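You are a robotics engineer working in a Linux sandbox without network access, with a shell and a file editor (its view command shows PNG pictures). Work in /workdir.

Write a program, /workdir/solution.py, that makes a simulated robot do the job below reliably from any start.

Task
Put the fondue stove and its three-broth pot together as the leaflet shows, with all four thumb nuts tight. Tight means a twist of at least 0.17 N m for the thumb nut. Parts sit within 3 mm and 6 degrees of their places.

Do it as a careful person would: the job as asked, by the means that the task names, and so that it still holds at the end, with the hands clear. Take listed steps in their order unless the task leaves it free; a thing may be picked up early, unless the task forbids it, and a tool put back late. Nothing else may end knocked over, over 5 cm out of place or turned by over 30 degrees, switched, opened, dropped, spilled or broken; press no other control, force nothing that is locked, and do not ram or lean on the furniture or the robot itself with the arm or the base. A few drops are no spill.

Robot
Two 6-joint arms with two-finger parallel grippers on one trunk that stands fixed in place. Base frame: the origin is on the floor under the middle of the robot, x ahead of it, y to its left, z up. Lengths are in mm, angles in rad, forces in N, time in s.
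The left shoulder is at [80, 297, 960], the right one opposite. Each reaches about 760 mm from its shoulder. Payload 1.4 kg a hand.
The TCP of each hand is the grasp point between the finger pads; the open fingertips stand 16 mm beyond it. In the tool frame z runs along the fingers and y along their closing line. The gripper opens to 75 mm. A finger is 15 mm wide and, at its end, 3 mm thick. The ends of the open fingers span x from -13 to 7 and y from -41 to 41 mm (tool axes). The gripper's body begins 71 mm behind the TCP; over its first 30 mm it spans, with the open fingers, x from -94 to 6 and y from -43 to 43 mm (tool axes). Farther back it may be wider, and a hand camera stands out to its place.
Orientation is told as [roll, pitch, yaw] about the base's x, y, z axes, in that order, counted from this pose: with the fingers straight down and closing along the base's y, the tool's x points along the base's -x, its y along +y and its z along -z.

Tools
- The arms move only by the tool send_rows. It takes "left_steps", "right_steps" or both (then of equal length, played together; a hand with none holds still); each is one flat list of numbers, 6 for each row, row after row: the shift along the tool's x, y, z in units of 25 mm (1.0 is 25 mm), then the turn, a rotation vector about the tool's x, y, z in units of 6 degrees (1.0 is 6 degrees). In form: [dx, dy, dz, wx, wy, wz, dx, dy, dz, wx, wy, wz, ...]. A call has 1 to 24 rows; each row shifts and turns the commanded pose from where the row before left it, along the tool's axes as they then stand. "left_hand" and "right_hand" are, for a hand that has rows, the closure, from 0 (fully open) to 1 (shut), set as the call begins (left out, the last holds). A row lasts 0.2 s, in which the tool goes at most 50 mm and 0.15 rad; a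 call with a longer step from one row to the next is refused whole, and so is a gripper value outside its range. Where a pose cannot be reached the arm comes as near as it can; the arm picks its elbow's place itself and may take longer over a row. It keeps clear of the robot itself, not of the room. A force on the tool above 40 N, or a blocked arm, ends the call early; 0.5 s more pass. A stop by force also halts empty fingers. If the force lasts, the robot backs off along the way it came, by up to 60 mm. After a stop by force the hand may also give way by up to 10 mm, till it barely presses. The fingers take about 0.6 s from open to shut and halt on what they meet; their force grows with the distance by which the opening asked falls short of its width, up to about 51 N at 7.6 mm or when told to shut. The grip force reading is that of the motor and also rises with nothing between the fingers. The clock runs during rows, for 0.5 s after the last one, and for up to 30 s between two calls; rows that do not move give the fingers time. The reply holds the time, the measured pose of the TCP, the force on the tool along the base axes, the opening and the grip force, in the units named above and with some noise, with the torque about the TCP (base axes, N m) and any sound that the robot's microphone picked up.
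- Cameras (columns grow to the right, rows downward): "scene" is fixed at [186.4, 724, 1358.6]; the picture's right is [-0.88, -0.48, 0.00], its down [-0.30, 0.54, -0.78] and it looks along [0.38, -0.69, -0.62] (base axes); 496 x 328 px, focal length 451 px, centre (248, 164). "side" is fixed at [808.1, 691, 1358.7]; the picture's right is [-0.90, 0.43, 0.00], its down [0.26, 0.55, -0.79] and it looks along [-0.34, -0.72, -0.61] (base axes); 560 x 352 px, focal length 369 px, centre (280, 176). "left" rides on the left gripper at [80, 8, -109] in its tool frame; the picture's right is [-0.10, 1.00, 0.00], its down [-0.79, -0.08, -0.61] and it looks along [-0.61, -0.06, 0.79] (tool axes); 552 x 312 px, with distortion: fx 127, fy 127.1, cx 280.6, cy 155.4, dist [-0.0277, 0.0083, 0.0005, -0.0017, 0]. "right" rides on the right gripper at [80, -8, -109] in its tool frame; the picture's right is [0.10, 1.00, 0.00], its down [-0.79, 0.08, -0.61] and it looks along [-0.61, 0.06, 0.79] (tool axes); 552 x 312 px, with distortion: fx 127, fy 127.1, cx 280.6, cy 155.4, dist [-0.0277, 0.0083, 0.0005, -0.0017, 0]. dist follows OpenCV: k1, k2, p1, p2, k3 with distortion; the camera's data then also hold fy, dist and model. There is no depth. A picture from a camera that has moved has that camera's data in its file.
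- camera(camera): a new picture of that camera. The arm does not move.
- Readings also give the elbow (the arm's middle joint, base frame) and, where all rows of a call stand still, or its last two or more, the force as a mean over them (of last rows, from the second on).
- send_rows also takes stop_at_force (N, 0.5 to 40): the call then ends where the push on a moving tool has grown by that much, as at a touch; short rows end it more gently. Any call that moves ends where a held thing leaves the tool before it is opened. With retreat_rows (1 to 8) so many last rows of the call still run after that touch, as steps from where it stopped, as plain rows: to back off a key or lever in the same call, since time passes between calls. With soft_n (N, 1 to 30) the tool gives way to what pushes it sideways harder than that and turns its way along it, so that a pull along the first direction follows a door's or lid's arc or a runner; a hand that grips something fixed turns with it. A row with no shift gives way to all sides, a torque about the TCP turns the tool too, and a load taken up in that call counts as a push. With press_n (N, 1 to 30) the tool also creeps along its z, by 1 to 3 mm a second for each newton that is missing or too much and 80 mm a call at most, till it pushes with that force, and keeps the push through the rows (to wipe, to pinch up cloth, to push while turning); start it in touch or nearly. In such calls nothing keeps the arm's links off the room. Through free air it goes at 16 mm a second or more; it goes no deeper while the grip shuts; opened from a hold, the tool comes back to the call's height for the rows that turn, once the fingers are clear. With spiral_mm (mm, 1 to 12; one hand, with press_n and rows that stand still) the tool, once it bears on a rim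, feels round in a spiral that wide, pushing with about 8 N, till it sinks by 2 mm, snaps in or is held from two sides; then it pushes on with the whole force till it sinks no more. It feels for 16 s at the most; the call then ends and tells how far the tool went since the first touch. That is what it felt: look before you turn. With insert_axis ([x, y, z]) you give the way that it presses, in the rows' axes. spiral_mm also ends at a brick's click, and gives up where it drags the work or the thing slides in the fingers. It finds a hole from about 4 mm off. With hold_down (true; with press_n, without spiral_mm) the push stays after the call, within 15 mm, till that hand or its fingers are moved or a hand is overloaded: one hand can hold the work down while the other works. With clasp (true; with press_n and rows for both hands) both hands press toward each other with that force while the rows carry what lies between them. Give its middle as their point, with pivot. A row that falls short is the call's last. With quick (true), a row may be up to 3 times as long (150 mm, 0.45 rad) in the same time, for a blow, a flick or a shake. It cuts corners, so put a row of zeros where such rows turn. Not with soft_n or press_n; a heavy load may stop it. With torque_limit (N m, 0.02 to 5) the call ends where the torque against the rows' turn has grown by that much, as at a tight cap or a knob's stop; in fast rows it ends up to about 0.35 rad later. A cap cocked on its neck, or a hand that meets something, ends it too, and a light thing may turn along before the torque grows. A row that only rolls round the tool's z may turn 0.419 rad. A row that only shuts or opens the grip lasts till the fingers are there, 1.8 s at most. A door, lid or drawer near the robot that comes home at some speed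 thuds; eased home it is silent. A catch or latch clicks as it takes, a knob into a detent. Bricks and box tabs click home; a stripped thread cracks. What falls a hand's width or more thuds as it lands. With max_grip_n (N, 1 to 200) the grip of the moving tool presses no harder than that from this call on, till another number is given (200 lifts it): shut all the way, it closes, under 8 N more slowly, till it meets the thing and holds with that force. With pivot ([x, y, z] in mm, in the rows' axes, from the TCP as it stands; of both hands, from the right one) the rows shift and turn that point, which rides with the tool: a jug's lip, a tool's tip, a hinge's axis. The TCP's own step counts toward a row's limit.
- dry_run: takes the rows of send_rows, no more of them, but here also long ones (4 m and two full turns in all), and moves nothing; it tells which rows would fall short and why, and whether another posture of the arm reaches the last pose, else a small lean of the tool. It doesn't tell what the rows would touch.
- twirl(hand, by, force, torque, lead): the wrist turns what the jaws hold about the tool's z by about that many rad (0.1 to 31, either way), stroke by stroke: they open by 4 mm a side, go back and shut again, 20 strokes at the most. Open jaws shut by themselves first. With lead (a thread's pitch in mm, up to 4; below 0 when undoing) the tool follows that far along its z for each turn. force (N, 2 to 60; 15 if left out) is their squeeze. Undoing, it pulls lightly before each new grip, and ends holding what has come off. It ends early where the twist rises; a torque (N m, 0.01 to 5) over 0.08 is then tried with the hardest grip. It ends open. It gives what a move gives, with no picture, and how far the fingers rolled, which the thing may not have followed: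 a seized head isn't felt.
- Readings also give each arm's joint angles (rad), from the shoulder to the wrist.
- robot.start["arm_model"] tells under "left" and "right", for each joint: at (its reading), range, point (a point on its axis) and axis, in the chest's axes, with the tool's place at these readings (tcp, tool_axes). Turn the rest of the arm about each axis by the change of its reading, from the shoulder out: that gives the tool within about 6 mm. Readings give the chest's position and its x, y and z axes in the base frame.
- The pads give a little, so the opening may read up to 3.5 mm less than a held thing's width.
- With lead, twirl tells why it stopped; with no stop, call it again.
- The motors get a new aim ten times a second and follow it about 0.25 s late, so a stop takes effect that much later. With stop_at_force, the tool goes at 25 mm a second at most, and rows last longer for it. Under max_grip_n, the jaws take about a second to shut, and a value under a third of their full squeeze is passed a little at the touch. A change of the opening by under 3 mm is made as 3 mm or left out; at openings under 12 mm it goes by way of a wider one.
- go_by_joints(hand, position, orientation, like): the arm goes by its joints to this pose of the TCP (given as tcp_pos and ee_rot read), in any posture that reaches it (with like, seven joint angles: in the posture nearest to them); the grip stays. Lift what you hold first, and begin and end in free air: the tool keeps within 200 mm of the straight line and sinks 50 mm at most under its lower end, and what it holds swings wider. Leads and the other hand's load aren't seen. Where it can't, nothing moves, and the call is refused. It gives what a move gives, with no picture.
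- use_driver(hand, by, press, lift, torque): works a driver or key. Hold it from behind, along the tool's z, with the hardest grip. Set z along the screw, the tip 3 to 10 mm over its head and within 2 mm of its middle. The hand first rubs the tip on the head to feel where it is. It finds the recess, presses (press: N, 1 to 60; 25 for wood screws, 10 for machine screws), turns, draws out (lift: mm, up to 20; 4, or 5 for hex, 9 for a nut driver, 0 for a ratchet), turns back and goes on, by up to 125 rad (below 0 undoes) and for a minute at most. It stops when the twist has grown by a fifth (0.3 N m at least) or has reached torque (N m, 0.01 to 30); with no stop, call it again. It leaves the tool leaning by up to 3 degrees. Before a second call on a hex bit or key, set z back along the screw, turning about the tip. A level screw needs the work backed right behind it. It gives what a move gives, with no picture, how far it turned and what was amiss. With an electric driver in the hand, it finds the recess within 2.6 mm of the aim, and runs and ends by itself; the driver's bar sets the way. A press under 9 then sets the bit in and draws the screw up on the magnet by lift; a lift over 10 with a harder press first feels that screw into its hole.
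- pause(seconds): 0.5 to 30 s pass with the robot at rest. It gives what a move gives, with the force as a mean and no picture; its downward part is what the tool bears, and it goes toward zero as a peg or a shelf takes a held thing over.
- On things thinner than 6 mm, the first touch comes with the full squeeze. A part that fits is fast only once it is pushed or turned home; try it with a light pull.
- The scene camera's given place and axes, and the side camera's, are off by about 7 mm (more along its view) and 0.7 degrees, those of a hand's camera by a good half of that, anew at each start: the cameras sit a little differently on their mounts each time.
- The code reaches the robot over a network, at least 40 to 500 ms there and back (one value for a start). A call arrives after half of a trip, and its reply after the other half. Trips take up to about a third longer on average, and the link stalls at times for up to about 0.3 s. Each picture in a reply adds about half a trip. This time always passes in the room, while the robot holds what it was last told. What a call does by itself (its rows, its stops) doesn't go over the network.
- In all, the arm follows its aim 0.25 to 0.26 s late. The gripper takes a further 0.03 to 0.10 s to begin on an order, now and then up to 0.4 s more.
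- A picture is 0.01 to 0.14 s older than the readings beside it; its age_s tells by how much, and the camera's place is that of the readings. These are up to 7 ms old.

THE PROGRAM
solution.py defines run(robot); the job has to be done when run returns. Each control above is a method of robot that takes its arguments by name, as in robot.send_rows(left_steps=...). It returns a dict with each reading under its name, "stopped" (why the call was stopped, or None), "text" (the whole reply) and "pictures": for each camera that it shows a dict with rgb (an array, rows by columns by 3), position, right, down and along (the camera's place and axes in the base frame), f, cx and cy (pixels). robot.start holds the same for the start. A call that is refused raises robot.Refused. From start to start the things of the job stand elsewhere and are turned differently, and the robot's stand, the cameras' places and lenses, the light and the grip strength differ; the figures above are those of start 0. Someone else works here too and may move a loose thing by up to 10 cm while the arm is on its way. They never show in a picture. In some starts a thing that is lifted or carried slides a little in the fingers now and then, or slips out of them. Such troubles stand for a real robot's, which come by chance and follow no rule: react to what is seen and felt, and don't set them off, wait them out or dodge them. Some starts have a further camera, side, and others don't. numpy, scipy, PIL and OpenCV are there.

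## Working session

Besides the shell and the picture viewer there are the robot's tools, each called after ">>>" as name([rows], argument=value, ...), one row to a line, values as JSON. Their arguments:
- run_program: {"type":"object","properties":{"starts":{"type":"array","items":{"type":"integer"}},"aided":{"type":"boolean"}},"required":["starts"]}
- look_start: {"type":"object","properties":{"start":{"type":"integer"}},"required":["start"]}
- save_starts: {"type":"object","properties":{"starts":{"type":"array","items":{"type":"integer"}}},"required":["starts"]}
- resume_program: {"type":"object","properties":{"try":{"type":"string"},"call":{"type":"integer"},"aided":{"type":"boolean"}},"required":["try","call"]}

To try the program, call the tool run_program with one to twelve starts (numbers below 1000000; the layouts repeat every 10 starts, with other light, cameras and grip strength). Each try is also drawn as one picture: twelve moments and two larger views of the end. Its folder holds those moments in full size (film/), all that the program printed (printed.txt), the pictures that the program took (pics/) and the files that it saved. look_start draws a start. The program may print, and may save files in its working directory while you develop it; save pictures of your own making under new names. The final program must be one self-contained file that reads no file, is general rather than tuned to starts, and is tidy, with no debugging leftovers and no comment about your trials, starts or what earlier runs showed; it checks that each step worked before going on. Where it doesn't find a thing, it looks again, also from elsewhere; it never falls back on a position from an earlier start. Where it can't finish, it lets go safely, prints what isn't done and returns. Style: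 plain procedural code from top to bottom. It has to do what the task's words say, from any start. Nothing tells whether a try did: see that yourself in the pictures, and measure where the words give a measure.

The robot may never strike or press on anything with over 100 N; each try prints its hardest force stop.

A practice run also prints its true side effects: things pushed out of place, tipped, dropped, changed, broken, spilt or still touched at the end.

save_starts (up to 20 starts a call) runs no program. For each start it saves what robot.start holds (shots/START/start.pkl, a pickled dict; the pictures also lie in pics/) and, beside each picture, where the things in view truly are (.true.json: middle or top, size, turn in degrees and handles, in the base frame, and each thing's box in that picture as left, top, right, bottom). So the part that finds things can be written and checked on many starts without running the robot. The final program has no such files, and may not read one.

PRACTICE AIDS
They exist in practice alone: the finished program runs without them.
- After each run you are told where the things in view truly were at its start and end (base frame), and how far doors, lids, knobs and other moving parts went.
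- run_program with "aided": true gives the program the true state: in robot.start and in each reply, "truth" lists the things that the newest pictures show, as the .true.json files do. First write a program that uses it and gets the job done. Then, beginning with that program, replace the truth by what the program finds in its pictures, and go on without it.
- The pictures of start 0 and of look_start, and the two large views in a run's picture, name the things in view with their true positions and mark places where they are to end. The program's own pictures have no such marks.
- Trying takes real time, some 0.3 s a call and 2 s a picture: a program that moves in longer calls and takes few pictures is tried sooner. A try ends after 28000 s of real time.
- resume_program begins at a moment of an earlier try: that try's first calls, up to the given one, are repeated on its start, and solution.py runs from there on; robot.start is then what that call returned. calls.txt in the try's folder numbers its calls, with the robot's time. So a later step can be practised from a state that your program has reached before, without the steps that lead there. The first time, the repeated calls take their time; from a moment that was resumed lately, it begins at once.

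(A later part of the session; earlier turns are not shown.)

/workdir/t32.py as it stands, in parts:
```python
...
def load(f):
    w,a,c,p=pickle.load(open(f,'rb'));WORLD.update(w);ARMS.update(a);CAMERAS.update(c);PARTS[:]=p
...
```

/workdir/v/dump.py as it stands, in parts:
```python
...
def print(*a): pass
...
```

```bash
cd /workdir; for s in 84 85 86 87 88; do echo "== $s"; sed -n '/ DROP /,$p' runs/023_start$s/notes.txt | grep -E "DROP|BACK|RESTORED|TRUE|TROUBLE|search" | cut -c1-170; done
```

```text
== 84
58 DROP leg on ring [609.1 124.2 802.3]
78    TRUE ([543.0, 125.0, 750.0], 90) believed [542. 140. 751.] 90 True 0.89
82    TRUE ([445.0, 119.0, 750.0], 90) believed [444. 131. 751.] 90 True 0.96
82 DROPPED ([543.0, 125.0, 750.0], 90) [542. 140. 751.] 90 True
82 DROP tin on base [521. -115.9 883.4]
109 DROPPED ([433.0, -106.0, 759.0], 180) [405. -38. 759.] 1 True
109 BACK 1.0
116    TRUE ([433.0, -106.0, 759.0], 180) believed [439. -96. 759.] 0 True 0.87
116 TROUBLE the tin was not where it had been 
116 DROP nut on cover [397.8 39.8 798.6]
137    TRUE ([384.0, 149.0, 746.0], 0) believed [396. 41. 765.] 4 True 1.00
144    TRUE ([421.0, -166.0, 754.0], 0) believed [428. -156. 754.] 0 True 0.87
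144 DROPPED ([384.0, 149.0, 746.0], 0) [396. 42. 766.] 4 True
144 BACK 2.2
168 RESTORED ([531.0, 166.0, 746.0], 0)
168 DROP ring on base [561.2 -32.6 871.6]
186    TRUE ([552.0, -43.0, 762.0], 9) believed [556. -29. 761.] 9 True 0.85
186 DROPPED ([552.0, -43.0, 762.0], 9) [556. -29. 761.] 9 True
186 BACK 4.0
213 RESTORED ([681.0, 97.0, 745.0], 0)
== 85
122 DROP divider on base [508.3 -162.9 905.1]
141    TRUE ([510.0, -109.0, 795.0], 44) believed [513. -100. 828.] 42 True 0.92
141 DROPPED ([510.0, -109.0, 795.0], 44) [513. -100. 828.] 42 True
141 BACK 4.7
165 RESTORED ([546.0, -502.0, 788.0], 0)
165 DROP cup on cover [486. -6.5 849.1]
172    TRUE ([390.0, -249.0, 754.0], 0) believed [380. -254. 754.] 0 True 0.81
172 TROUBLE the cup was not where it had been 
172 DROP leg on base [513.6 -150.3 850.8]
190    TRUE ([524.0, -146.0, 798.0], 0) believed [518. -151. 796.] 0 True 0.99
194    TRUE ([415.0, -299.0, 746.0], 0) believed [405. -304. 746.] 0 True 1.00
194 DROPPED ([524.0, -146.0, 798.0], 0) [516. -151. 799.] 0 True
194 BACK 0.9
215 RESTORED ([426.0, -37.0, 780.0], 0)
215 DROP guard on cover [488.6 12.3 839.7]
233    TRUE ([491.0, 6.0, 766.0], 13) believed [483. 2. 767.] 14 True 0.65
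233 DROPPED ([491.0, 6.0, 766.0], 13) [483. 2. 767.] 14 True
233 BACK 1.8
254 RESTORED ([488.0, -377.0, 751.0], 0)
== 86
124 DROP cover on base [424.4 13.6 853.]
141 TROUBLE stopped in row 2 (left hand): the force on the tool passed its limit at 41 N (the readings are from after the stop); the commanded pose is now the measured on
146 TROUBLE2 stopped in row 5 (left hand): the force on the tool passed its limit at 54 N (the readings are from after the stop); the commanded pose is now the measured o
146 DROP cup on dish [591.7 295.6 846.7]
174    TRUE ([347.0, -124.0, 754.0], 0) believed [346. -126. 754.] 0 False 0.04
179   search [('cup', np.float64(0.24), [346.0, -126.0, 754.0])]
185   search [('cup', np.float64(0.24), [346.0, -126.0, 754.0])]
191   search [('cup', np.float64(0.21), [346.0, -126.0, 754.0])]
197   search [('cup', np.float64(0.2), [346.0, -126.0, 754.0])]
203   search [('cup', np.float64(0.2), [346.0, -126.0, 754.0])]
203 DROPPED ([347.0, -124.0, 754.0], 0) [346. -126. 754.] 0 False
203 DROP pot on ring [523.4 131.3 824.5]
223    TRUE ([511.0, 110.0, 797.0], 2) believed [524. 135. 870.] 1 False 0.69
229   search [('pot', np.float64(0.18), [524.0, 135.0, 870.0]), ('cup', np.float64(0.24), [346.0, -126.0, 754.0])]
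235   search [('pot', np.float64(0.17), [524.0, 135.0, 870.0]), ('cup', np.float64(0.24), [346.0, -126.0, 754.0])]
241   search [('pot', np.float64(0.16), [524.0, 135.0, 870.0]), ('cup', np.float64(0.23), [346.0, -126.0, 754.0])]
247   search [('pot', np.float64(0.15), [524.0, 135.0, 870.0]), ('cup', np.float64(0.21), [346.0, -126.0, 754.0])]
253   search [('pot', np.float64(0.14), [524.0, 135.0, 870.0]), ('cup', np.float64(0.22), [346.0, -126.0, 754.0])]
253 DROPPED ([511.0, 110.0, 797.0], 2) [524. 135. 870.] 1 False
253 DROP dish on base [429.2 -81.2 872.1]
272    TRUE ([431.0, -84.0, 803.0], 62) believed [431. -83. 882.] 0 False 0.53
276    TRUE ([476.0, 120.0, 747.0], 180) believed [473. 123. 746.] 0 False 0.00
281   search [('pot', np.float64(0.17), [524.0, 136.0, 870.0]), ('cup', np.float64(0.26), [346.0, -126.0, 754.0]), ('dish', np.float64(0.25), [431.0, -83.0, 882.0]), ('nu
287   search [('pot', np.float64(0.16), [524.0, 136.0, 870.0]), ('cup', np.float64(0.25), [346.0, -126.0, 754.0]), ('dish', np.float64(0.24), [431.0, -83.0, 882.0])]
293   search [('pot', np.float64(0.15), [524.0, 136.0, 870.0]), ('cup', np.float64(0.25), [346.0, -126.0, 754.0]), ('dish', np.float64(0.22), [431.0, -83.0, 882.0])]
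299   search [('pot', np.float64(0.15), [524.0, 136.0, 870.0]), ('cup', np.float64(0.21), [346.0, -126.0, 754.0]), ('dish', np.float64(0.21), [431.0, -83.0, 882.0])]
305   search [('pot', np.float64(0.14), [524.0, 136.0, 870.0]), ('cup', np.float64(0.22), [346.0, -126.0, 754.0]), ('dish', np.float64(0.2), [431.0, -83.0, 882.0])]
305 DROPPED ([431.0, -84.0, 803.0], 62) [431. -83. 882.] 0 False
== 87
160 DROP guard on base [570.1 -88.8 859.6]
179    TRUE ([562.0, -95.0, 815.0], 58) believed [620. 51. 798.] 26 True 0.19
179 DROPPED ([562.0, -95.0, 815.0], 58) [620. 51. 798.] 26 True
179 BACK 2.7
186    TRUE ([562.0, -95.0, 815.0], 58) believed [667. 129. 755.] 5 True 0.51
186 TROUBLE the guard was not where it had been 
186 DROP dish on guard [644.3 83.5 803.1]
207    TRUE ([649.0, 95.0, 760.0], 0) believed [646. 83. 813.] 0 False 0.91
212   search [('dish', np.float64(0.29), [646.0, 83.0, 813.0])]
218   search [('dish', np.float64(0.3), [646.0, 83.0, 813.0])]
224   search [('dish', np.float64(0.26), [646.0, 83.0, 813.0])]
230   search [('dish', np.float64(0.26), [646.0, 84.0, 813.0])]
236   search [('dish', np.float64(0.28), [592.0, -64.0, 762.0])]
236 DROPPED ([649.0, 95.0, 760.0], 0) [592. -64. 762.] 0 True
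236 BACK 4.4
243    TRUE ([649.0, 95.0, 760.0], 0) believed [592. -63. 762.] 0 False 0.11
243 TROUBLE the dish was not where it had been 
249   search [('dish', np.float64(0.27), [592.0, -63.0, 762.0])]
255   search [('dish', np.float64(0.28), [592.0, -63.0, 762.0])]
261   search [('dish', np.float64(0.26), [592.0, -63.0, 762.0])]
267   search [('dish', np.float64(0.26), [592.0, -63.0, 762.0])]
273   search [('dish', np.float64(0.27), [593.0, -65.0, 762.0])]
273 DROP nut on guard [594.7 125.3 807.6]
292    TRUE ([473.0, 206.0, 752.0], 90) believed [467. 201. 752.] 90 True 1.00
292 DROPPED ([473.0, 206.0, 752.0], 90) [467. 201. 752.] 90 True
292 DROP tin on base [503.1 -65.8 873.5]
320    TRUE ([474.0, 170.0, 765.0], 90) believed [504. 136. 759.] 0 False 0.15
324    TRUE ([390.0, 53.0, 749.0], 0) believed [383. 49. 749.] 0 True 1.00
329   search [('tin', np.float64(0.43), [470.0, 164.0, 759.0])]
329 DROPPED ([474.0, 170.0, 765.0], 90) [470. 164. 759.] 0 True
329 BACK 1.0
336 TROUBLE the grip on the tin is not right 
== 88
127 DROP tin on base [536.7 -67.2 891.3]
151 DROPPED ([432.0, -47.0, 759.0], 180) [440. -45. 759.] 1 True
151 BACK 1.0
172 RESTORED ([420.0, -22.0, 759.0], 180)
172 DROP cup on guard [402.1 -235.1 791.5]
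200    TRUE ([386.0, -232.0, 760.0], 14) believed [390. -234. 760.] 14 True 0.89
200 DROPPED ([386.0, -232.0, 760.0], 14) [390. -234. 760.] 14 True
200 BACK 1.1
223 RESTORED ([430.0, -116.0, 754.0], 0)
223 DROP pot on cover [435.6 67.8 843.6]
241    TRUE ([414.0, 115.0, 797.0], 15) believed [419. 114. 799.] 15 True 0.77
246    TRUE ([408.0, 241.0, 750.0], 90) believed [413. 240. 751.] 90 True 0.97
246 DROPPED ([414.0, 115.0, 797.0], 15) [419. 114. 798.] 15 True
246 BACK 1.6
270 RESTORED ([642.0, -314.0, 785.0], 0)
270 DROP guard on cover [455.3 18.9 829.9]
291    TRUE ([443.0, 36.0, 775.0], 17) believed [447. 34. 776.] 16 True 0.64
291 DROPPED ([443.0, 36.0, 775.0], 17) [447. 34. 776.] 16 True
291 BACK 1.5
312 RESTORED ([527.0, -225.0, 751.0], 0)
```

```bash
cd /workdir; for s in 89 90 91 96 99; do echo "== $s"; sed -n '/ DROP /,$p' runs/023_start$s/notes.txt | grep -E "DROP |BACK|RESTORED|TRUE|TROUBLE" | cut -c1-130; done; grep -E "^(174|223|272) " runs/023_start86/notes.txt | cut -c1-200;  grep -E "^(179|207|320) " runs/023_start87/notes.txt | cut -c1-200
```

```text
== 89
97 DROP cup on base [410.9 -90.3 878.1]
124 TROUBLE stopped in row 2 (right hand): the force on the tool passed its limit at 41 N (the readings are from after the stop); 
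136 TROUBLE2 stopped in row 2 (right hand): the force on the tool passed its limit at 42 N (the readings are from after the stop);
136 DROP pot on base [452.9 -120.3 871.2]
138 TROUBLE a part slipped out of the right hand 
145    TRUE ([391.0, -104.0, 764.0], 23) believed [583. -346. 861.] 13 False 0.16
151 DROP divider on cover [302.4 -5.5 846.8]
170    TRUE ([352.0, -57.0, 803.0], 90) believed [405. 2. 821.] 0 True 0.24
170 BACK 1.0
177    TRUE ([352.0, -57.0, 803.0], 90) believed [394. -4. 821.] 0 False 0.25
177 TROUBLE the divider was not where it had been 
183 DROP snuffer on dish [468.4 269.4 841.7]
202    TRUE ([378.0, 297.0, 751.0], 0) believed [385. 299. 755.] 0 True 0.96
206    TRUE ([352.0, -57.0, 803.0], 90) believed [522. 116. 835.] 31 True 0.35
206 BACK 2.0
231 RESTORED ([325.0, 97.0, 751.0], 0)
== 90
130 DROP ring on guard [367.7 -133.3 813.4]
148    TRUE ([371.0, -112.0, 751.0], 4) believed [373. -136. 821.] 1 False 0.93
177 DROP pot on cover [416.8 -7.2 807.4]
195    TRUE ([404.0, -17.0, 802.0], 5) believed [420. -4. 855.] 1 False 0.57
200    TRUE ([394.0, 36.0, 750.0], 0) believed [389. 12. 749.] 0 False 0.13
205    TRUE ([314.0, 46.0, 750.0], 90) believed [311. 45. 751.] 90 True 1.00
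235 DROP guard on dish [644.8 305. 791.8]
257    TRUE ([642.0, 314.0, 764.0], 12) believed [641. 313. 765.] 12 True 0.73
286 BACK 2.6
310 RESTORED ([582.0, 128.0, 751.0], 0)
310 DROP nut on base [502.1 20.6 886.9]
329    TRUE ([504.0, 28.0, 764.0], 0) believed [391. 75. 752.] 90 True 0.68
334    TRUE ([378.0, -145.0, 754.0], 0) believed [375. -148. 754.] 0 True 0.85
== 91
188 DROP nut on ring [667.7 143.4 825.7]
206    TRUE ([577.0, 326.0, 746.0], 0) believed [668. 144. 756.] 7 True 1.00
206 BACK 5.1
229 RESTORED ([405.0, 340.0, 752.0], 90)
229 DROP tin on dish [666.5 367. 804.3]
257    TRUE ([414.0, 35.0, 759.0], 0) believed [438. 35. 759.] 0 False 0.24
286 DROP dish on ring [616.7 201.6 803.9]
306    TRUE ([706.0, 379.0, 750.0], 0) believed [620. 199. 820.] 1 False 0.58
335 DROP snuffer on base [534.5 46.4 856.5]
354    TRUE ([535.0, 259.0, 751.0], 0) believed [538. 43. 770.] 2 True 0.47
383 BACK 2.8
408 RESTORED ([535.0, 259.0, 751.0], 0)
== 96
80 DROP snuffer on dish [603.1 275. 809.]
99    TRUE ([629.0, 243.0, 751.0], 0) believed [624. 247. 755.] 0 True 0.72
99 BACK 2.8
121 RESTORED ([492.0, 350.0, 751.0], 0)
121 DROP cover on base [440.5 27.8 854.2]
140 TROUBLE stopped in row 2 (left hand): the force on the tool passed its limit at 41 N (the readings are from after the stop); t
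147 TROUBLE2 stopped in row 2 (left hand): the force on the tool passed its limit at 42 N (the readings are from after the stop); 
147 DROP divider on guard [377.5 -192.3 792.]
166 TROUBLE a part slipped out of the right hand 
174 TROUBLE2 stopped in row 2 (left hand): the force on the tool passed its limit at 40 N (the readings are from after the stop); 
174 DROP dish on guard [299.5 -209.2 824.8]
176 TROUBLE a part slipped out of the left hand 
183    TRUE ([436.0, 17.0, 844.0], 67) believed [582. 369. 809.] 7 False 0.37
191    TRUE ([416.0, -238.0, 766.0], 90) believed [288. -317. 1012.] 32 False 0.00
== 99
141 DROP pot on cover [297.3 16.3 830.8]
159    TRUE ([270.0, 14.0, 804.0], 0) believed [274. 13. 805.] 1 True 0.78
164    TRUE ([283.0, 18.0, 749.0], 0) believed [298. 15. 749.] 0 False 0.00
193 BACK 1.0
214 RESTORED ([538.0, -309.0, 785.0], 0)
214 DROP ring on dish [514.8 243.3 817.3]
233    TRUE ([512.0, 248.0, 759.0], 9) believed [520. 246. 757.] 9 True 0.93
262 BACK 1.8
285 RESTORED ([513.0, 247.0, 759.0], 9)
285 DROP cover on ring [538.8 27.8 836.3]
301 TROUBLE stopped in row 3 (left hand): the force on the tool passed its limit at 42 N (the readings are from after the stop); t
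306 TROUBLE2 stopped in row 4 (left hand): the force on the tool passed its limit at 47 N (the readings are from after the stop); 
306 DROP leg on dish [477.4 258.1 848.8]
326    TRUE ([395.0, 243.0, 758.0], 102) believed [404. 243. 757.] 89 True 0.00
174    finds cup 0.13 [404.  14. 754.] 0; 0.23 [ 311.  -42. 1034.] 34;
174   find near cup 0.23 [0. 0.] lean 0
174    TRUE ([347.0, -124.0, 754.0], 0) believed [346. -126. 754.] 0 False 0.04
223    finds pot 0.10 [662.  -6. 785.] 0; 0.22 [511. 111. 801.] 5;
223   find near pot 0.22 [0. 0.] lean 1
223    TRUE ([511.0, 110.0, 797.0], 2) believed [524. 135. 870.] 1 False 0.69
272    finds dish 0.15 [ 423. -147.  750.] 0; 0.21 [497. -56. 762.] 0; 0.29 [ 440. -102.  787.] 22;
272   find near dish 0.29 [0. 0.] lean 0
272    TRUE ([431.0, -84.0, 803.0], 62) believed [431. -83. 882.] 0 False 0.53
272   review nut [473.1 122.9 746.5]
179    finds guard 0.11 [ 707. -169.  752.] 0; 0.41 [620.  51. 798.] 26;
179   find near guard 0.41 [46.4 139.6] lean 26
179    TRUE ([562.0, -95.0, 815.0], 58) believed [620. 51. 798.] 26 True 0.19
179 DROPPED ([562.0, -95.0, 815.0], 58) [620. 51. 798.] 26 True
179 BACK 2.7
207    finds dish 0.21 [718.  23. 750.] 0; 0.15 [598. -65. 762.] 0; 0.36 [632.  94. 769.] 2;
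207   find near dish 0.36 [0. 0.] lean 0
207    TRUE ([649.0, 95.0, 760.0], 0) believed [646. 83. 813.] 0 False 0.91
320    finds tin 0.39 [474. 163. 759.] 0; 0.39 [473. 165. 762.] 6;
320   find near tin 0.39 [0. 0.] lean 0
320    TRUE ([474.0, 170.0, 765.0], 90) believed [504. 136. 759.] 0 False 0.15
320   review cover [431.1 27.7 749.5]
```

```bash
cd /workdir; cat show.py; cat t57.py; cat src/b1_shapes.py
```

```text
# show.py run scale cols n[:l,t,r,b] ...   overlays of the believed scene on the pictures of calls n (crop in the turned picture); n- = no overlay
exec(open('dev.py').read())
run,s,cols=sys.argv[1],float(sys.argv[2]),int(sys.argv[3]);run=os.path.basename(glob.glob(f'runs/{run}*')[0])
L=loadlog(run);S=pickle.load(open(f'runs/{run}/seen.pkl','rb'));ims=[];crop=None
def logged(n):
    v=make_view(next(iter(L[n][2]['pictures'].values())));v['pose']=S[n]['pose']
    return v,[dict(kind=k,pose=P,shape=SHAPES[k] if k!='finger' else FINGERS[1 if y>0 else -1]) for k,P,_,_,y in S[n]['things']]
for a in sys.argv[4:]:
    a,_,c=a.partition(':');n=max(k for k in S if k<=int(a.rstrip('-')));crop=[int(int(x)*s) for x in c.split(',')] if c else crop
    v,T=logged(n);im=draw(v,None if a[-1]=='-' else T,s)
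    if crop: im=im[crop[1]:crop[3],crop[0]:crop[2]].copy()
    cv2.putText(im,str(n),(3,14),0,.5,(0,255,255));ims.append(im)
grid(ims,cols)
# t57.py run x y z half scale n... : crops round a world point, no overlay
exec(open('dev.py').read())
run=os.path.basename(glob.glob(f'runs/{sys.argv[1]}*')[0]);P=np.array([float(x) for x in sys.argv[2:5]]);h=int(sys.argv[5]);s=float(sys.argv[6])
L=loadlog(run);S=pickle.load(open(f'runs/{run}/seen.pkl','rb'));ims=[]
for a in sys.argv[7:]:
    n=max(k for k in S if k<=int(a))
    v=make_view(next(iter(L[n][2]['pictures'].values())));v['pose']=S[n]['pose']
    im=np.ascontiguousarray(next(iter(L[n][2]['pictures'].values()))['rgb'][...,::-1])
    u=project(v,P[None])[0].astype(int);im=cv2.copyMakeBorder(im,200,200,200,200,0)
    c=im[u[1]+200-h:u[1]+200+h,u[0]+200-h:u[0]+200+h][::-1,::-1]
    if c.shape[:2]!=(2*h,2*h): continue
    c=cv2.resize(c,None,fx=s,fy=s,interpolation=cv2.INTER_CUBIC);cv2.putText(c,str(n),(3,14),0,.5,(0,255,255));ims.append(c)
grid(ims,min(5,len(ims)))


def mirrored(corners, side, look):
    return [block([(x, side * y, z) for x, y, z in corners], look)]


CORNERS = np.array([(67.0, 67.0), (67.0, -67.0), (-67.0, 67.0), (-67.0, -67.0)])
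BLADE = [(x, y, z) for x, z in ((0, 0), (60.8, 0), (65.2, 4.4), (65.2, 64), (0, 64)) for y in (-1, 1)]
SHAPES = {
    "base": [slab((0, 0, 9), (87.5, 87.5, 9), "slate"), lathe([(48.5, 18.05), (0, 18.05)], ["mirror"])]
            + [lathe([(3, 18), (3, 119), (0, 119)], ["rod"] * 2, corner) for corner in CORNERS],
    "dish": [lathe([(0, 0), (47, 0), (47, 20), (44, 20), (44, 4), (34, 4), (34, 10.5), (30.7, 10), (30.7, 4), (0, 4)],
                   ["mirror", "mirror", "steel", "shade", "shade", "shade", "steel", "shade", "shade"])],
    "cup": [lathe([(0, 0), (29, 0), (29, 28), (26, 28), (26, 4), (0, 4)], ["black"] * 3 + ["pit"] * 2)],
    "tin": [lathe([(0, 0), (25, 0), (25, 37), (21.3, 38), (0, 38)], ["blue", "blue", "blue", "paste"])],
    "cover": [lathe([(26, 0), (29, 0), (29, 19), (13.3, 19), (13.3, 16), (26, 16), (26, 0)], ["brass"] * 6)],
    "snuffer": [lathe([(7.8, 8.7), (7.8, 22), (0, 22)], ["black"] * 2),
                lathe([(0, 0), (12, 0), (12, 4), (25, 7), (25, 8.4), (0, 8.8)], ["dim"] * 3 + ["steel"] * 2)],
    "leg": [lathe([(4.4, 0), (10.3, 0), (10.8, 0.5), (10.8, 79.5), (10.3, 80), (4.4, 80), (4.4, 0)], ["wood"] * 5 + ["hole"])],
    "ring": [lathe([(57, 0), (76.3, 0), (76.3, 10), (57, 10), (57, 0)], ["black"] * 4)]
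            + [lathe([(4, 0), (12.5, 0), (12.5, 10), (4, 10), (4, 0)], ["black"] * 4, corner) for corner in CORNERS]
            + [slab((*0.84 * corner, 5), (7, 7, 5), "black", bearing(corner)) for corner in CORNERS],
    "nut": [lathe([(3, 0), (11.3, 0), (12.5, 1.2), (12.5, 11.8), (11.3, 13), (3, 13), (3, 0)], ["brass"] * 5 + ["hole"])],
    "pot": [lathe([(0, 0), (55, 0), (55, 7), (66, 7), (70, 12), (70, 90), (67.5, 90), (67, 11), (0, 11)],
                  ["red"] * 6 + ["cream"] * 2)]
           + [slab((side * 84, 0, 69), (16, 15, 5), "black") for side in (-1, 1)],
    "divider": [lathe([(0, 67), (8.6, 67), (8.6, 96), (0, 96)], ["black"] * 3)]
               + [block(apply(upright(0, 0, 0, turn), BLADE), "mirror") for turn in np.radians([0, 120, 240])],
    "guard": [lathe([(63, 0), (66, 0), (66, 7.5), (72, 9), (47, 13), (47, 23), (43.5, 23), (43.5, 7.5), (63, 7.5), (63, 0)],
                    ["rod"] * 3 + ["mirror"] * 4 + ["rod"] * 2)],
}
FINGER_TIP = [(7, 0, 16), (7, 2.3, 16), (-4, 0, 16), (-4, 2, 16), (-16, 0, 3.6), (-16, 2, 3.6)]
FINGER_WAIST = [(7, 0, -10.7), (7, 7.2, -10.7), (-25.3, 0, -10.7), (-25.3, 3, -10.7)]
FINGER_ROOT = [(7, 0, -48), (7, 22.7, -48), (-49, 0, -48), (-49, 10, -48)]
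FINGER_MOUNT = [(x, y, z) for x in (9, -90) for y in (-2, 28) for z in (-46, -75)]
FINGER_HULL = FINGER_MOUNT + [(x, y, 22) for x in (12, -12) for y in (-5, 9)]
FINGERS = {side: mirrored(FINGER_TIP + FINGER_WAIST, side, "finger") + mirrored(FINGER_WAIST + FINGER_ROOT, side, "finger")
           + mirrored(FINGER_MOUNT, side, "blind") for side in (-1, 1)}
FINGER_BLINDS = {side: mirrored(FINGER_HULL, side, "blind") for side in (-1, 1)}
HAND = [slab((-43, 0, -80), (53, 50, 23), "blind"), slab((-43, 0, -150), (34, 34, 50), "blind")]
HAND_CAMERA = {side: [block(apply(frame((86.7, 8 * side, -117.7), rot((0, -0.66, 0))), slab((0, 0, 0), (15, 15, 15), "blind")["corners"]),
                            "blind"), slab((40, 5 * side, -118), (50, 12, 9), "blind")] for side in (-1, 1)}
```

```bash
cd /workdir; export OMP_NUM_THREADS=1 OPENBLAS_NUM_THREADS=1; cat t63.py t64.py; python t63.py 021 022 023 2>&1 | cut -c1-200 | tail -30
```

```text
# t63.py runs: all force stops: tool pose, force, camera place
exec(open('dev.py').read())
for pat in sys.argv[1:]:
  for d in sorted(glob.glob(f'runs/{pat}*')):
    L=pickle.load(open(d+'/log.pkl','rb'));S=pickle.load(open(d+'/seen.pkl','rb'))
    for n,(name,k,r) in enumerate(L):
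        s=r.get('stopped') or ''
        if 'force on the tool' in s or 'block' in s:
            side='left' if 'left' in s.split(':')[0] else 'right'
            P=frame(r[side+'_tcp_pos'],Rotation.from_euler('xyz',r[side+'_ee_rot']).as_matrix()@FINGERS_DOWN)
            m=max(j for j in S if j<n);T=S[m]['tool']
            print(d[5:],n,side[0],s.split(' at ')[-1][:5],'tcp',P[:3,3].round(),'course',round(bearing(P[:3,2])/DEG),'tilt',round(180-lean_of(P)/DEG),'F',np.round(r[side+'_ft_force']),'M',np.round(r[side+'_moment'],1),'cam',apply(P,(86.7,0,-117.7)).round(),'seen cam',apply(T,(86.7,0,-117.7)).round(),'tcp',T[:3,3].round())
# t64.py run side a b: readings and summed row shifts (base axes)
exec(open('dev.py').read())
L=pickle.load(open(glob.glob(f'runs/{sys.argv[1]}*')[0]+'/log.pkl','rb'));side=sys.argv[2]
for n in range(int(sys.argv[3]),int(sys.argv[4])+1):
    name,k,r=L[n]
    if side+'_tcp_pos' not in r: continue
    A=Rotation.from_euler('xyz',r[side+'_ee_rot']).as_matrix()@FINGERS_DOWN;s=np.reshape(k.get(side+'_steps',[0]*6),(-1,6))
    print(n,name[:5],len(s),'cmd',(A@s[:,:3].sum(0)*25).round(1),(A@s[:,3:].sum(0)*6).round(1),'tcp',r[side+'_tcp_pos'],f'tilt {180-np.arccos(A[2,2])/DEG:.1f}','F',r[side+'_ft_force'],r[side+'_gripper_width'])
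021_start52 1224 l 40 N  tcp [551.  60. 874.] course -67 tilt 42 F [4. 0. 4.] M [ 0.1  0.1 -0.1] cam [496. 193. 902.] seen cam [515. 217. 902.] tcp [544.  79. 867.]
022_start72 506 l 40 N  tcp [676.  61. 883.] course -48 tilt 69 F [-6.  1.  0.] M [-0. -0.  0.] cam [581. 165. 845.] seen cam [601. 205. 835.] tcp [678.  84. 863.]
023_start84 28 l 42 N  tcp [388. 332. 762.] course -1 tilt 52 F [-9. -0. 13.] M [-0.   0.2  0. ] cam [242. 333. 767.] seen cam [241. 344. 782.] tcp [387. 344. 774.]
023_start84 40 l 41 N  tcp [389. 332. 762.] course -1 tilt 51 F [-10.  -2.  14.] M [0.3 0.1 0.2] cam [243. 333. 767.] seen cam [239. 342. 781.] tcp [385. 343. 772.]
023_start84 54 l 47 N  tcp [393. 332. 762.] course -1 tilt 52 F [ 0.  0. -2.] M [-0.  0.  0.] cam [247. 333. 767.] seen cam [241. 343. 782.] tcp [387. 343. 773.]
023_start86 120 l 62 N  tcp [383. 369. 761.] course 0 tilt 47 F [ 1.  0. -2.] M [-0.  0.  0.] cam [237. 368. 777.] seen cam [233. 371. 795.] tcp [377. 370. 773.]
023_start86 141 l 41 N  tcp [420. 302. 759.] course -42 tilt 35 F [-9.  0. 19.] M [ 0.6 -0.4  0.2] cam [315. 393. 805.] seen cam [308. 397. 837.] tcp [415. 309. 789.]
023_start86 146 l 54 N  tcp [418. 302. 760.] course -45 tilt 36 F [-0.  1.  5.] M [ 0.1 -0.1  0. ] cam [317. 398. 805.] seen cam [315. 400. 825.] tcp [416. 306. 774.]
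023_start89 124 r 41 N  tcp [ 310. -163.  755.] course 102 tilt 22 F [ 0. -2. 16.] M [-0.1  0.5  0.1] cam [ 337. -285.  831.] seen cam [ 335. -289.  871.] tcp [ 314. -164.  799.]
023_start89 136 r 42 N  tcp [ 315. -161.  756.] course 98 tilt 22 F [ 3. -2. 20.] M [-0.2  0.8  0.1] cam [ 340. -282.  834.] seen cam [ 344. -289.  856.] tcp [ 322. -164.  784.]
023_start96 76 l 41 N  tcp [379. 365. 758.] course 28 tilt 50 F [-10.  -2.  14.] M [-0.3 -0.1 -0.2] cam [252. 292. 767.] seen cam [250. 293. 782.] tcp [377. 366. 773.]
023_start96 140 l 41 N  tcp [418. 299. 758.] course -44 tilt 34 F [-6.  0. 18.] M [ 0.6 -0.4  0.3] cam [317. 393. 807.] seen cam [309. 395. 836.] tcp [415. 306. 790.]
023_start96 147 l 42 N  tcp [413. 302. 758.] course -46 tilt 35 F [-3.  5. 17.] M [-0.3  0.6 -0.2] cam [316. 401. 805.] seen cam [314. 400. 830.] tcp [413. 307. 775.]
023_start96 174 l 40 N  tcp [407. 301. 758.] course -46 tilt 35 F [-9. -0. 20.] M [ 0.5 -0.4  0.3] cam [310. 401. 804.] seen cam [315. 407. 829.] tcp [409. 307. 778.]
023_start99 301 l 42 N  tcp [278.  22. 756.] course -122 tilt 39 F [-2.  6. 14.] M [-0.2 -0.5  0.2] cam [348. 145. 792.] seen cam [362. 144. 824.] tcp [291.  21. 789.]
023_start99 306 l 47 N  tcp [279.  21. 757.] course -124 tilt 37 F [0. 2. 6.] M [-0.1 -0.2  0.1] cam [352. 140. 799.] seen cam [354. 144. 808.] tcp [285.  22. 767.]
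```

```bash
cd /workdir; export OMP_NUM_THREADS=1 OPENBLAS_NUM_THREADS=1; python t64.py 023_start84 left 20 29; sed -n 1,12p runs/023_start84/notes.txt | cut -c1-200; python t64.py 023_start86 left 114 121; python t64.py 023_start96 left 70 77
```

```text
21 send_ 4 cmd [  5.9  -1.8 -26.8] [-0.  -0.5  0.8] tcp [393.9, 333.1, 778.5] tilt 52.1 F [-1.3, 0.5, 1.9] 42.2
22 send_ 2 cmd [-0.5  1.3  2.6] [ 0.1 -0.4  0.3] tcp [396.3, 334.0, 782.1] tilt 52.7 F [1.0, -0.5, -2.5] 42.2
23 send_ 2 cmd [-3.7 -1.6 -5. ] [ 0.2  0.9 -1.2] tcp [393.3, 334.1, 778.7] tilt 52.1 F [-0.4, -0.5, 1.3] 42.2
25 send_ 3 cmd [ -1.2  -0.7 -16.1] [-0.3  0.1  0.9] tcp [387.8, 331.8, 761.4] tilt 51.2 F [-12.1, 2.7, 15.9] 41.8
26 send_ 2 cmd [ 3.1 -0.6  1.3] [-0.3 -0.6 -0.4] tcp [388.2, 331.6, 761.1] tilt 51.4 F [-22.8, 2.5, 30.0] 41.8
27 send_ 2 cmd [1.2 1.3 0.4] [ 0.3 -0.2  0.2] tcp [388.2, 331.8, 761.0] tilt 51.5 F [-24.3, 2.0, 31.4] 41.8
28 send_ 2 cmd [1.3 1.4 0.4] [ 0.2 -0.1  0.4] tcp [387.6, 332.0, 761.6] tilt 51.6 F [-9.4, -0.3, 13.4] 41.8
29 go_by 1 cmd [0. 0. 0.] [0. 0. 0.] tcp [387.8, 332.0, 761.6] tilt 51.6 F [-12.4, 0.5, 14.8] 41.8
17 survey bas50 pot42 rin67 tin63 cov57 cup63 snu55 dis45 gua38 leg61 leg56 leg55 leg51 nut62 nut60 nut55 nut54 div58
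17 LAY [394. 344. 746.] ([400.0, 332.0, 746.0], 0) [594. 294.5 752.1] left 6.2
20  hover nut 0.99/38 [0.8 -0.5 -0.]
24  hover nut 0.84/37 [-0.5 -0.3 -0.]
28 STOP stopped in row 2 (left hand): the force on the tool passed its limit at 42 N (the readings are from after the stop); the commanded pose is now the measured one
28 TROUBLE stopped in row 2 (left hand): the force on the tool passed its limit at 42 N (the readings are from after the stop); the commanded pose is now the measured one 
32 LAY [394. 343. 746.] ([400.0, 332.0, 746.0], 0) [594. 294.5 752.1] left 6.3
34  hover nut 1.00/40 [0.1 0.1 -0.]
37  hover nut 0.84/37 [-0.1 -0.2 -0.]
40 STOP stopped in row 2 (left hand): the force on the tool passed its limit at 41 N (the readings are from after the stop); the commanded pose is now the measured one
40 TROUBLE stopped in row 2 (left hand): the force on the tool passed its limit at 41 N (the readings are from after the stop); the commanded pose is now the measured one 
44 LAY [394. 343. 746.] ([400.0, 332.0, 746.0], 0) [456.3 142.2 752.1] left 6.6
114 send_ 4 cmd [  1.3   1.7 -27.9] [ 0.9 -0.4  0.7] tcp [382.3, 368.4, 776.0] tilt 46.6 F [-0.5, -0.2, 2.2] 41.8
116 send_ 3 cmd [ -1.1  -0.3 -16.2] [ 0.3 -0.   0.1] tcp [379.1, 365.9, 759.2] tilt 46.2 F [-12.3, -1.5, 19.9] 41.4
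117 send_ 2 cmd [2.5 0.8 1.2] [ 0.3 -0.5 -1.1] tcp [379.1, 367.6, 759.4] tilt 46.4 F [-17.2, -5.2, 23.9] 41.1
118 send_ 2 cmd [0.7 0.3 0.2] [ 0.1 -0.1 -0.1] tcp [379.0, 367.7, 759.4] tilt 46.5 F [-18.8, -5.3, 25.9] 41.1
119 send_ 2 cmd [ 0.6  1.7 -0.1] [0.7 0.1 0.3] tcp [379.4, 367.4, 759.4] tilt 46.5 F [-21.4, -5.9, 28.0] 41.1
120 send_ 1 cmd [0. 0. 0.] [0. 0. 0.] tcp [382.7, 368.9, 760.6] tilt 47.1 F [1.3, 0.2, -2.2] 29.6
121 go_by 1 cmd [0. 0. 0.] [0. 0. 0.] tcp [387.2, 370.1, 762.4] tilt 47.7 F [-1.2, -0.1, 0.7] 29.6
70 send_ 2 cmd [-2.6 -0.4  0. ] [-0.3  0.6  1. ] tcp [386.1, 364.8, 777.4] tilt 51.4 F [0.5, 0.0, -2.9] 42.0
71 send_ 2 cmd [ 0.3 -0.2 -1.9] [ 0.1 -0.2 -0.2] tcp [384.5, 363.6, 774.6] tilt 51.0 F [0.8, 0.7, 1.6] 42.0
73 send_ 3 cmd [  0.8  -0.6 -15.1] [ 0.1  0.1 -0.8] tcp [379.4, 363.9, 758.0] tilt 50.3 F [-17.9, -3.9, 25.1] 41.4
74 send_ 2 cmd [ 2.5 -0.7  0.6] [-0.9 -0.8  0.7] tcp [379.5, 363.8, 757.8] tilt 50.6 F [-20.4, -5.4, 29.4] 41.2
75 send_ 2 cmd [-2.7 -0.1 -2.9] [-0.3  1.1  0.2] tcp [379.5, 364.2, 757.8] tilt 50.6 F [-23.0, -6.3, 27.7] 41.4
76 send_ 2 cmd [ 1.5 -0.2  0.3] [-0.3 -0.2  0.1] tcp [379.0, 364.7, 758.2] tilt 50.2 F [-9.5, -2.0, 13.5] 41.6
77 go_by 1 cmd [0. 0. 0.] [0. 0. 0.] tcp [379.2, 364.7, 758.4] tilt 50.3 F [-10.5, -3.6, 13.8] 41.6
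```

```bash
cd /workdir; export OMP_NUM_THREADS=1 OPENBLAS_NUM_THREADS=1; cat > t65.py <<'E'
# t65.py runs: vertical force readings at the "hover" and "at" notes and at nut strokes
exec(open('dev.py').read())
import collections
R=collections.defaultdict(list)
for pat in sys.argv[1:]:
  for d in sorted(glob.glob(f'runs/{pat}*')):
    L=pickle.load(open(d+'/log.pkl','rb'));kind='';side='left'
    for line in open(d+'/notes.txt'):
        w=line.split()
        if len(w)<2 or not w[0].isdigit(): continue
        n=int(w[0])
        if w[1]=='hover': kind=w[2]
        if w[1] in('hover','at','width','above','stroke'):
            m=max(j for j in range(n+1) if L[j][0]=='send_rows')
            if w[1]=='stroke': m=max(j for j in range(m-1) if L[j][0]=='send_rows')
            side='left' if 'left_steps' in L[m][1] else 'right'
            R[w[1],kind if w[1] in('at','width') else ''].append((L[m][2][side+'_ft_force'][2],d[5:],m))
for k,v in sorted(R.items()):
    f=np.array([x[0] for x in v]);print(k,len(f),np.percentile(f,[0,5,50,90,97,100]).round(1),(f>8).sum(),[x[1:] for x in sorted(v)[-2:]] if f.max()>8 else '')
E
python t65.py 021 022 023
```

```text
('above', '') 410 [-5.7 -3.6 -0.3  1.2  1.6 21. ] 1 [('021_start50', 1223), ('021_start50', 1213)]
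('at', 'base') 34 [-2.  -1.8  1.1  2.   2.2  2.6] 0 
('at', 'cover') 32 [-2.9 -0.3  1.4  3.5  5.2 11.3] 1 [('021_start67', 159), ('021_start55', 195)]
('at', 'cup') 28 [-1.8  0.5  1.3  1.7  1.9  2.1] 0 
('at', 'dish') 36 [-1.6  0.2  1.4  2.3  2.6  7. ] 0 
('at', 'divider') 23 [-2.2 -1.6  1.2  1.7  1.8  2. ] 0 
('at', 'guard') 28 [-1.7 -0.7  1.2  1.7  2.   2.3] 0 
('at', 'leg') 105 [-3.  -1.4  1.2  2.1  2.3 12.8] 1 [('021_start52', 307), ('021_start50', 336)]
('at', 'nut') 163 [-2.2 -0.7  2.2 11.2 19.1 28. ] 28 [('021_start56', 983), ('023_start86', 119)]
('at', 'pot') 28 [-1.3 -0.8  1.2  1.4  2.   2.3] 0 
('at', 'ring') 29 [-0.8  0.6  1.8  4.4  4.8  4.9] 0 
('at', 'snuffer') 33 [-1.  -0.5  1.4  2.3  2.4  2.4] 0 
('at', 'tin') 34 [-1.2  0.5  1.4  2.1  2.2  2.6] 0 
('hover', '') 1198 [-2.5 -0.2  1.3  2.   2.4 25.2] 2 [('022_start73', 485), ('022_start73', 448)]
('stroke', '') 2889 [-2.7 -1.2 -0.1  0.8  1.4  7. ] 0 
('width', 'base') 34 [-0.7 -0.4  2.5  4.8  6.3  6.9] 0 
('width', 'cover') 32 [-0.1  0.1  2.3  4.7  5.7  6.6] 0 
('width', 'cup') 28 [-0.1  0.1  2.4  5.1  5.9  6.6] 0 
('width', 'dish') 33 [-0.4  0.1  1.8  3.7  4.6  5. ] 0 
('width', 'divider') 23 [-0.6 -0.4  1.7  2.9  3.4  3.6] 0 
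('width', 'guard') 28 [-0.5 -0.4  1.8  3.   3.9  5.4] 0 
('width', 'leg') 105 [-0.9 -0.3  1.3  2.4  3.6  6.6] 0 
('width', 'nut') 140 [-2.2  0.1  2.3  6.5 10.8 16.7] 9 [('021_start56', 984), ('022_start71', 664)]
('width', 'pot') 28 [-0.8 -0.7  2.2  4.1  4.6  5.8] 0 
('width', 'ring') 29 [-0.4  0.2  2.3  3.8  4.1  4.9] 0 
('width', 'snuffer') 33 [-0.8 -0.5  1.8  3.3  3.8  4.7] 0 
('width', 'tin') 34 [-0.4 -0.2  1.8  3.4  3.8  5.1] 0 
```

```bash
cd /workdir; cat > t66.py <<'E'
import glob,re,sys
for d in sorted(glob.glob(f'runs/{sys.argv[1]}*')):
    lines=open(d+'/notes.txt').read().split('\n')
    for i,l in enumerate(lines):
        if ' finds ' in l and i+2<len(lines) and 'find near' in lines[i+1]:
            F=re.findall(r'(\d\.\d\d) (\[[^\]]*\]) (\d+);',l);k=l.split()[2]
            s=[float(f[0]) for f in F];b=s.index(max(s));np_=2 if k in('nut','leg') else 1
            if b>=len(F)-np_:
                t=next(x for x in lines[i+2:] if 'TRUE' in x)
                print(d[-2:],l.split()[0],k,s,re.sub(r'\.0|\s+',' ',t.split('TRUE')[1]))
E
python t66.py 023
```

```text
84 137 nut [0.3, 0.31, 0.56, 0.52]  ([384 , 149 , 746 ], 0) believed [396. 41. 765.] 4 True 1 0
84 186 ring [0.12, 0.47]  ([552 , -43 , 762 ], 9) believed [556. -29. 761.] 9 True 0.85
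85 122 nut [0.28, 0.29, 0.0, 0.48]  ([430 , 223 , 746 ], 0) believed [466. -7. 769.] 87 True 0 0
85 141 divider [0.31, 0.49]  ([510 , -109 , 795 ], 44) believed [513. -100. 828.] 42 True 0.92
85 190 leg [0.18, 0.18, 0.53, 0.29]  ([524 , -146 , 798 ], 0) believed [518. -151. 796.] 0 True 0.99
85 233 guard [0.1, 0.42]  ([491 , 6 , 766 ], 13) believed [483. 2. 767.] 14 True 0.65
86 174 cup [0.13, 0.23]  ([347 , -124 , 754 ], 0) believed [346. -126. 754.] 0 False 0 4
86 223 pot [0.1, 0.22]  ([511 , 110 , 797 ], 2) believed [524. 135. 870.] 1 False 0.69
86 272 dish [0.15, 0.21, 0.29]  ([431 , -84 , 803 ], 62) believed [431. -83. 882.] 0 False 0.53
86 276 nut [0.0, 0.0, 0.09, 0.11]  ([476 , 120 , 747 ], 180) believed [473. 123. 746.] 0 False 0 0
87 160 nut [0.37, 0.49, 0.0, 0.54]  ([593 , 327 , 746 ], 0) believed [575. 321. 764.] 75 True 0.91
87 179 guard [0.11, 0.41]  ([562 , -95 , 815 ], 58) believed [620. 51. 798.] 26 True 0.19
87 186 guard [0.19, 0.41]  ([562 , -95 , 815 ], 58) believed [667. 129. 755.] 5 True 0.51
87 207 dish [0.21, 0.15, 0.36]  ([649 , 95 , 760 ], 0) believed [646. 83. 813.] 0 False 0.91
87 243 dish [0.24, 0.25, 0.39]  ([649 , 95 , 760 ], 0) believed [592. -63. 762.] 0 False 0.11
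88 200 cup [0.42, 0.63]  ([386 , -232 , 760 ], 14) believed [390. -234. 760.] 14 True 0.89
88 241 pot [0.13, 0.32]  ([414 , 115 , 797 ], 15) believed [419. 114. 799.] 15 True 0.77
88 291 guard [0.14, 0.48]  ([443 , 36 , 775 ], 17) believed [447. 34. 776.] 16 True 0.64
89 206 divider [0.4, 0.41]  ([352 , -57 , 803 ], 90) believed [522. 116. 835.] 31 True 0.35
90 148 ring [0.18, 0.28]  ([371 , -112 , 751 ], 4) believed [373. -136. 821.] 1 False 0.93
90 195 pot [0.13, 0.21]  ([404 , -17 , 802 ], 5) believed [420. -4. 855.] 1 False 0.57
90 257 guard [0.16, 0.43]  ([642 , 314 , 764 ], 12) believed [641. 313. 765.] 12 True 0.73
91 206 nut [0.23, 0.23, 0.55, 0.54]  ([577 , 326 , 746 ], 0) believed [668. 144. 756.] 7 True 1 0
91 257 tin [0.1, 0.15]  ([414 , 35 , 759 ], 0) believed [438. 35. 759.] 0 False 0.24
91 306 dish [0.24, 0.2, 0.36]  ([706 , 379 , 750 ], 0) believed [620. 199. 820.] 1 False 0.58
91 354 snuffer [0.38, 0.58]  ([535 , 259 , 751 ], 0) believed [538. 43. 770.] 2 True 0.47
96 191 divider [0.23, 0.27]  ([416 , -238 , 766 ], 90) believed [288. -317. 1012.] 32 False 0 0
99 112 nut [0.33, 0.43, 0.41, 0.47]  ([418 , 95 , 752 ], 90) believed [311. 10. 772.] 68 True 0.60
99 159 pot [0.12, 0.32]  ([270 , 14 , 804 ], 0) believed [274. 13. 805.] 1 True 0.78
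99 164 cover [0.13, 0.17]  ([283 , 18 , 749 ], 0) believed [298. 15. 749.] 0 False 0 0
99 233 ring [0.16, 0.59]  ([512 , 248 , 759 ], 9) believed [520. 246. 757.] 9 True 0.93
99 326 leg [0.43, 0.56, 0.27, 0.57]  ([395 , 243 , 758 ], 102) believed [404. 243. 757.] 89 True 0 0
```

```bash
cd /workdir; export OMP_NUM_THREADS=1 OPENBLAS_NUM_THREADS=1; cat t47.py; for r in runs/022_start*; do python t47.py $(basename $r) 2>&1 | cut -c1-260; done
```

```text
# t47.py run : end state from the aided truth: offset from the legs' middle, height error, tilt
import pickle,glob,sys,numpy as np,os
Z=dict(dish=762,cup=770,tin=779,cover=793,snuffer=810,ring=843,pot=885,divider=900,guard=934)
for d in sorted(glob.glob(f'runs/{sys.argv[1]}*')):
    L=pickle.load(open(d+'/log.pkl','rb'));last={};seen={}
    for n,(name,k,r) in enumerate(L):
        T=r.get('truth') or []
        for nm in {t['name'] for t in T}: last[nm]=[t for t in T if t['name']==nm];seen[nm]=n
    legs=[t['centre'] for nm in last if 'leg' in nm for t in last[nm]]
    c=np.mean(legs,0)[:2];out=[]
    for kind,z in Z.items():
        for nm in last:
            if kind in nm.split() :
                t=last[nm][0];p=np.array(t['centre'][:2],float)
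                if kind=='divider':
                    y=np.radians(t['yaw']-90);p=p+16.5*np.array([np.cos(y),np.sin(y)])
                out.append(f"{kind[:3]} {(p-c)[0]:.0f},{(p-c)[1]:.0f}"+(f" z{t['centre'][2]-z:+.0f}" if abs(t['centre'][2]-z)>1 else '')+(f" t{t['tilt']}" if t.get('tilt') else '')+(f" y{t['yaw']:.0f}" if kind in('pot','divider','ring') else ''))
    print(d[-2:],len(legs),' | '.join(out))
70 4 dis 0,-1 | cup 0,0 | tin 0,1 | cov 0,2 | snu -1,2 | rin 0,0 y90 | pot 1,0 y-87 | div 2,0 y32 | gua 2,0
71 4 dis -0,-0 | cup -1,-0 | tin -2,-0 | cov -2,-0 | snu -3,-0 | rin 1,-0 y-94 | pot 101,-232 z-100 y-90 | div -137,-354 z-112 y18 | gua -91,-180 z-183
72 4 dis 0,0 | cup 1,-0 | tin 1,-0 | cov 2,-0 | snu 3,-2 | rin 0,0 y-90 | pot 2,0 y-91 | div 2,1 y150 | gua 2,2
73 4 dis -68,-174 z+4 t22 | cup -150,-418 z-16 | tin 492,-672 z-755 t88 | cov -170,-302 z-43 | snu -136,-78 z-59 | rin 136,-148 z-98 y-85 | pot 152,-606 z-100 y-70 | div -52,-722 z-112 y-1 | gua -52,-548 z-183
74 4 dis 1,1 | cup 2,1 | tin 3,2 | cov 3,2 | snu 3,2 | rin 1,1 y-92 | pot 2,1 y92 | div 0,1 y150 | gua 3,1
75 4 dis -0,-0 | cup -0,-1 | tin 1,-0 | cov 1,-0 | snu 2,-0 | rin -0,-0 y-90 | pot 1,-0 y89 | div 2,-0 y31 | gua 2,-0
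76 4 dis 0,-0 | cup 0,0 | tin -1,0 | cov -1,2 | snu -2,2 | rin -1,-0 y-91 | pot 0,0 y89 | div 0,-0 y-90 | gua 0,0
77 4 dis 0,0 | cup 0,1 | tin 1,1 | cov 0,1 | snu 0,1 | rin 1,0 y-92 | pot 1,0 y-91 | div -1,-0 y27 | gua 1,1
78 4 dis -1,-0 | cup 0,-0 | tin 1,-0 | cov 2,-0 | snu 3,-0 | rin 0,1 y179 | pot 1,1 y-89 | div 2,-1 y30 | gua 2,1
79 4 dis -0,-1 | cup -1,-1 | tin -2,-1 | cov -2,-1 | snu -2,0 | rin 1,-1 y-90 | pot 2,0 y-90 | div 0,-1 y31 | gua 3,0
80 4 dis 1,-0 | cup -0,1 | tin 1,1 | cov -0,1 | snu -0,1 | rin 1,-0 y90 | pot 3,-0 y-90 | div 2,-1 y30 | gua 3,1
83 4 dis 1,0 | cup 1,2 | tin 1,2 | cov 1,2 | snu 1,4 | rin 1,-0 y-90 | pot 101,-236 z-100 y-70 | div -104,-352 z-112 y-1 | gua -104,-178 z-183
```

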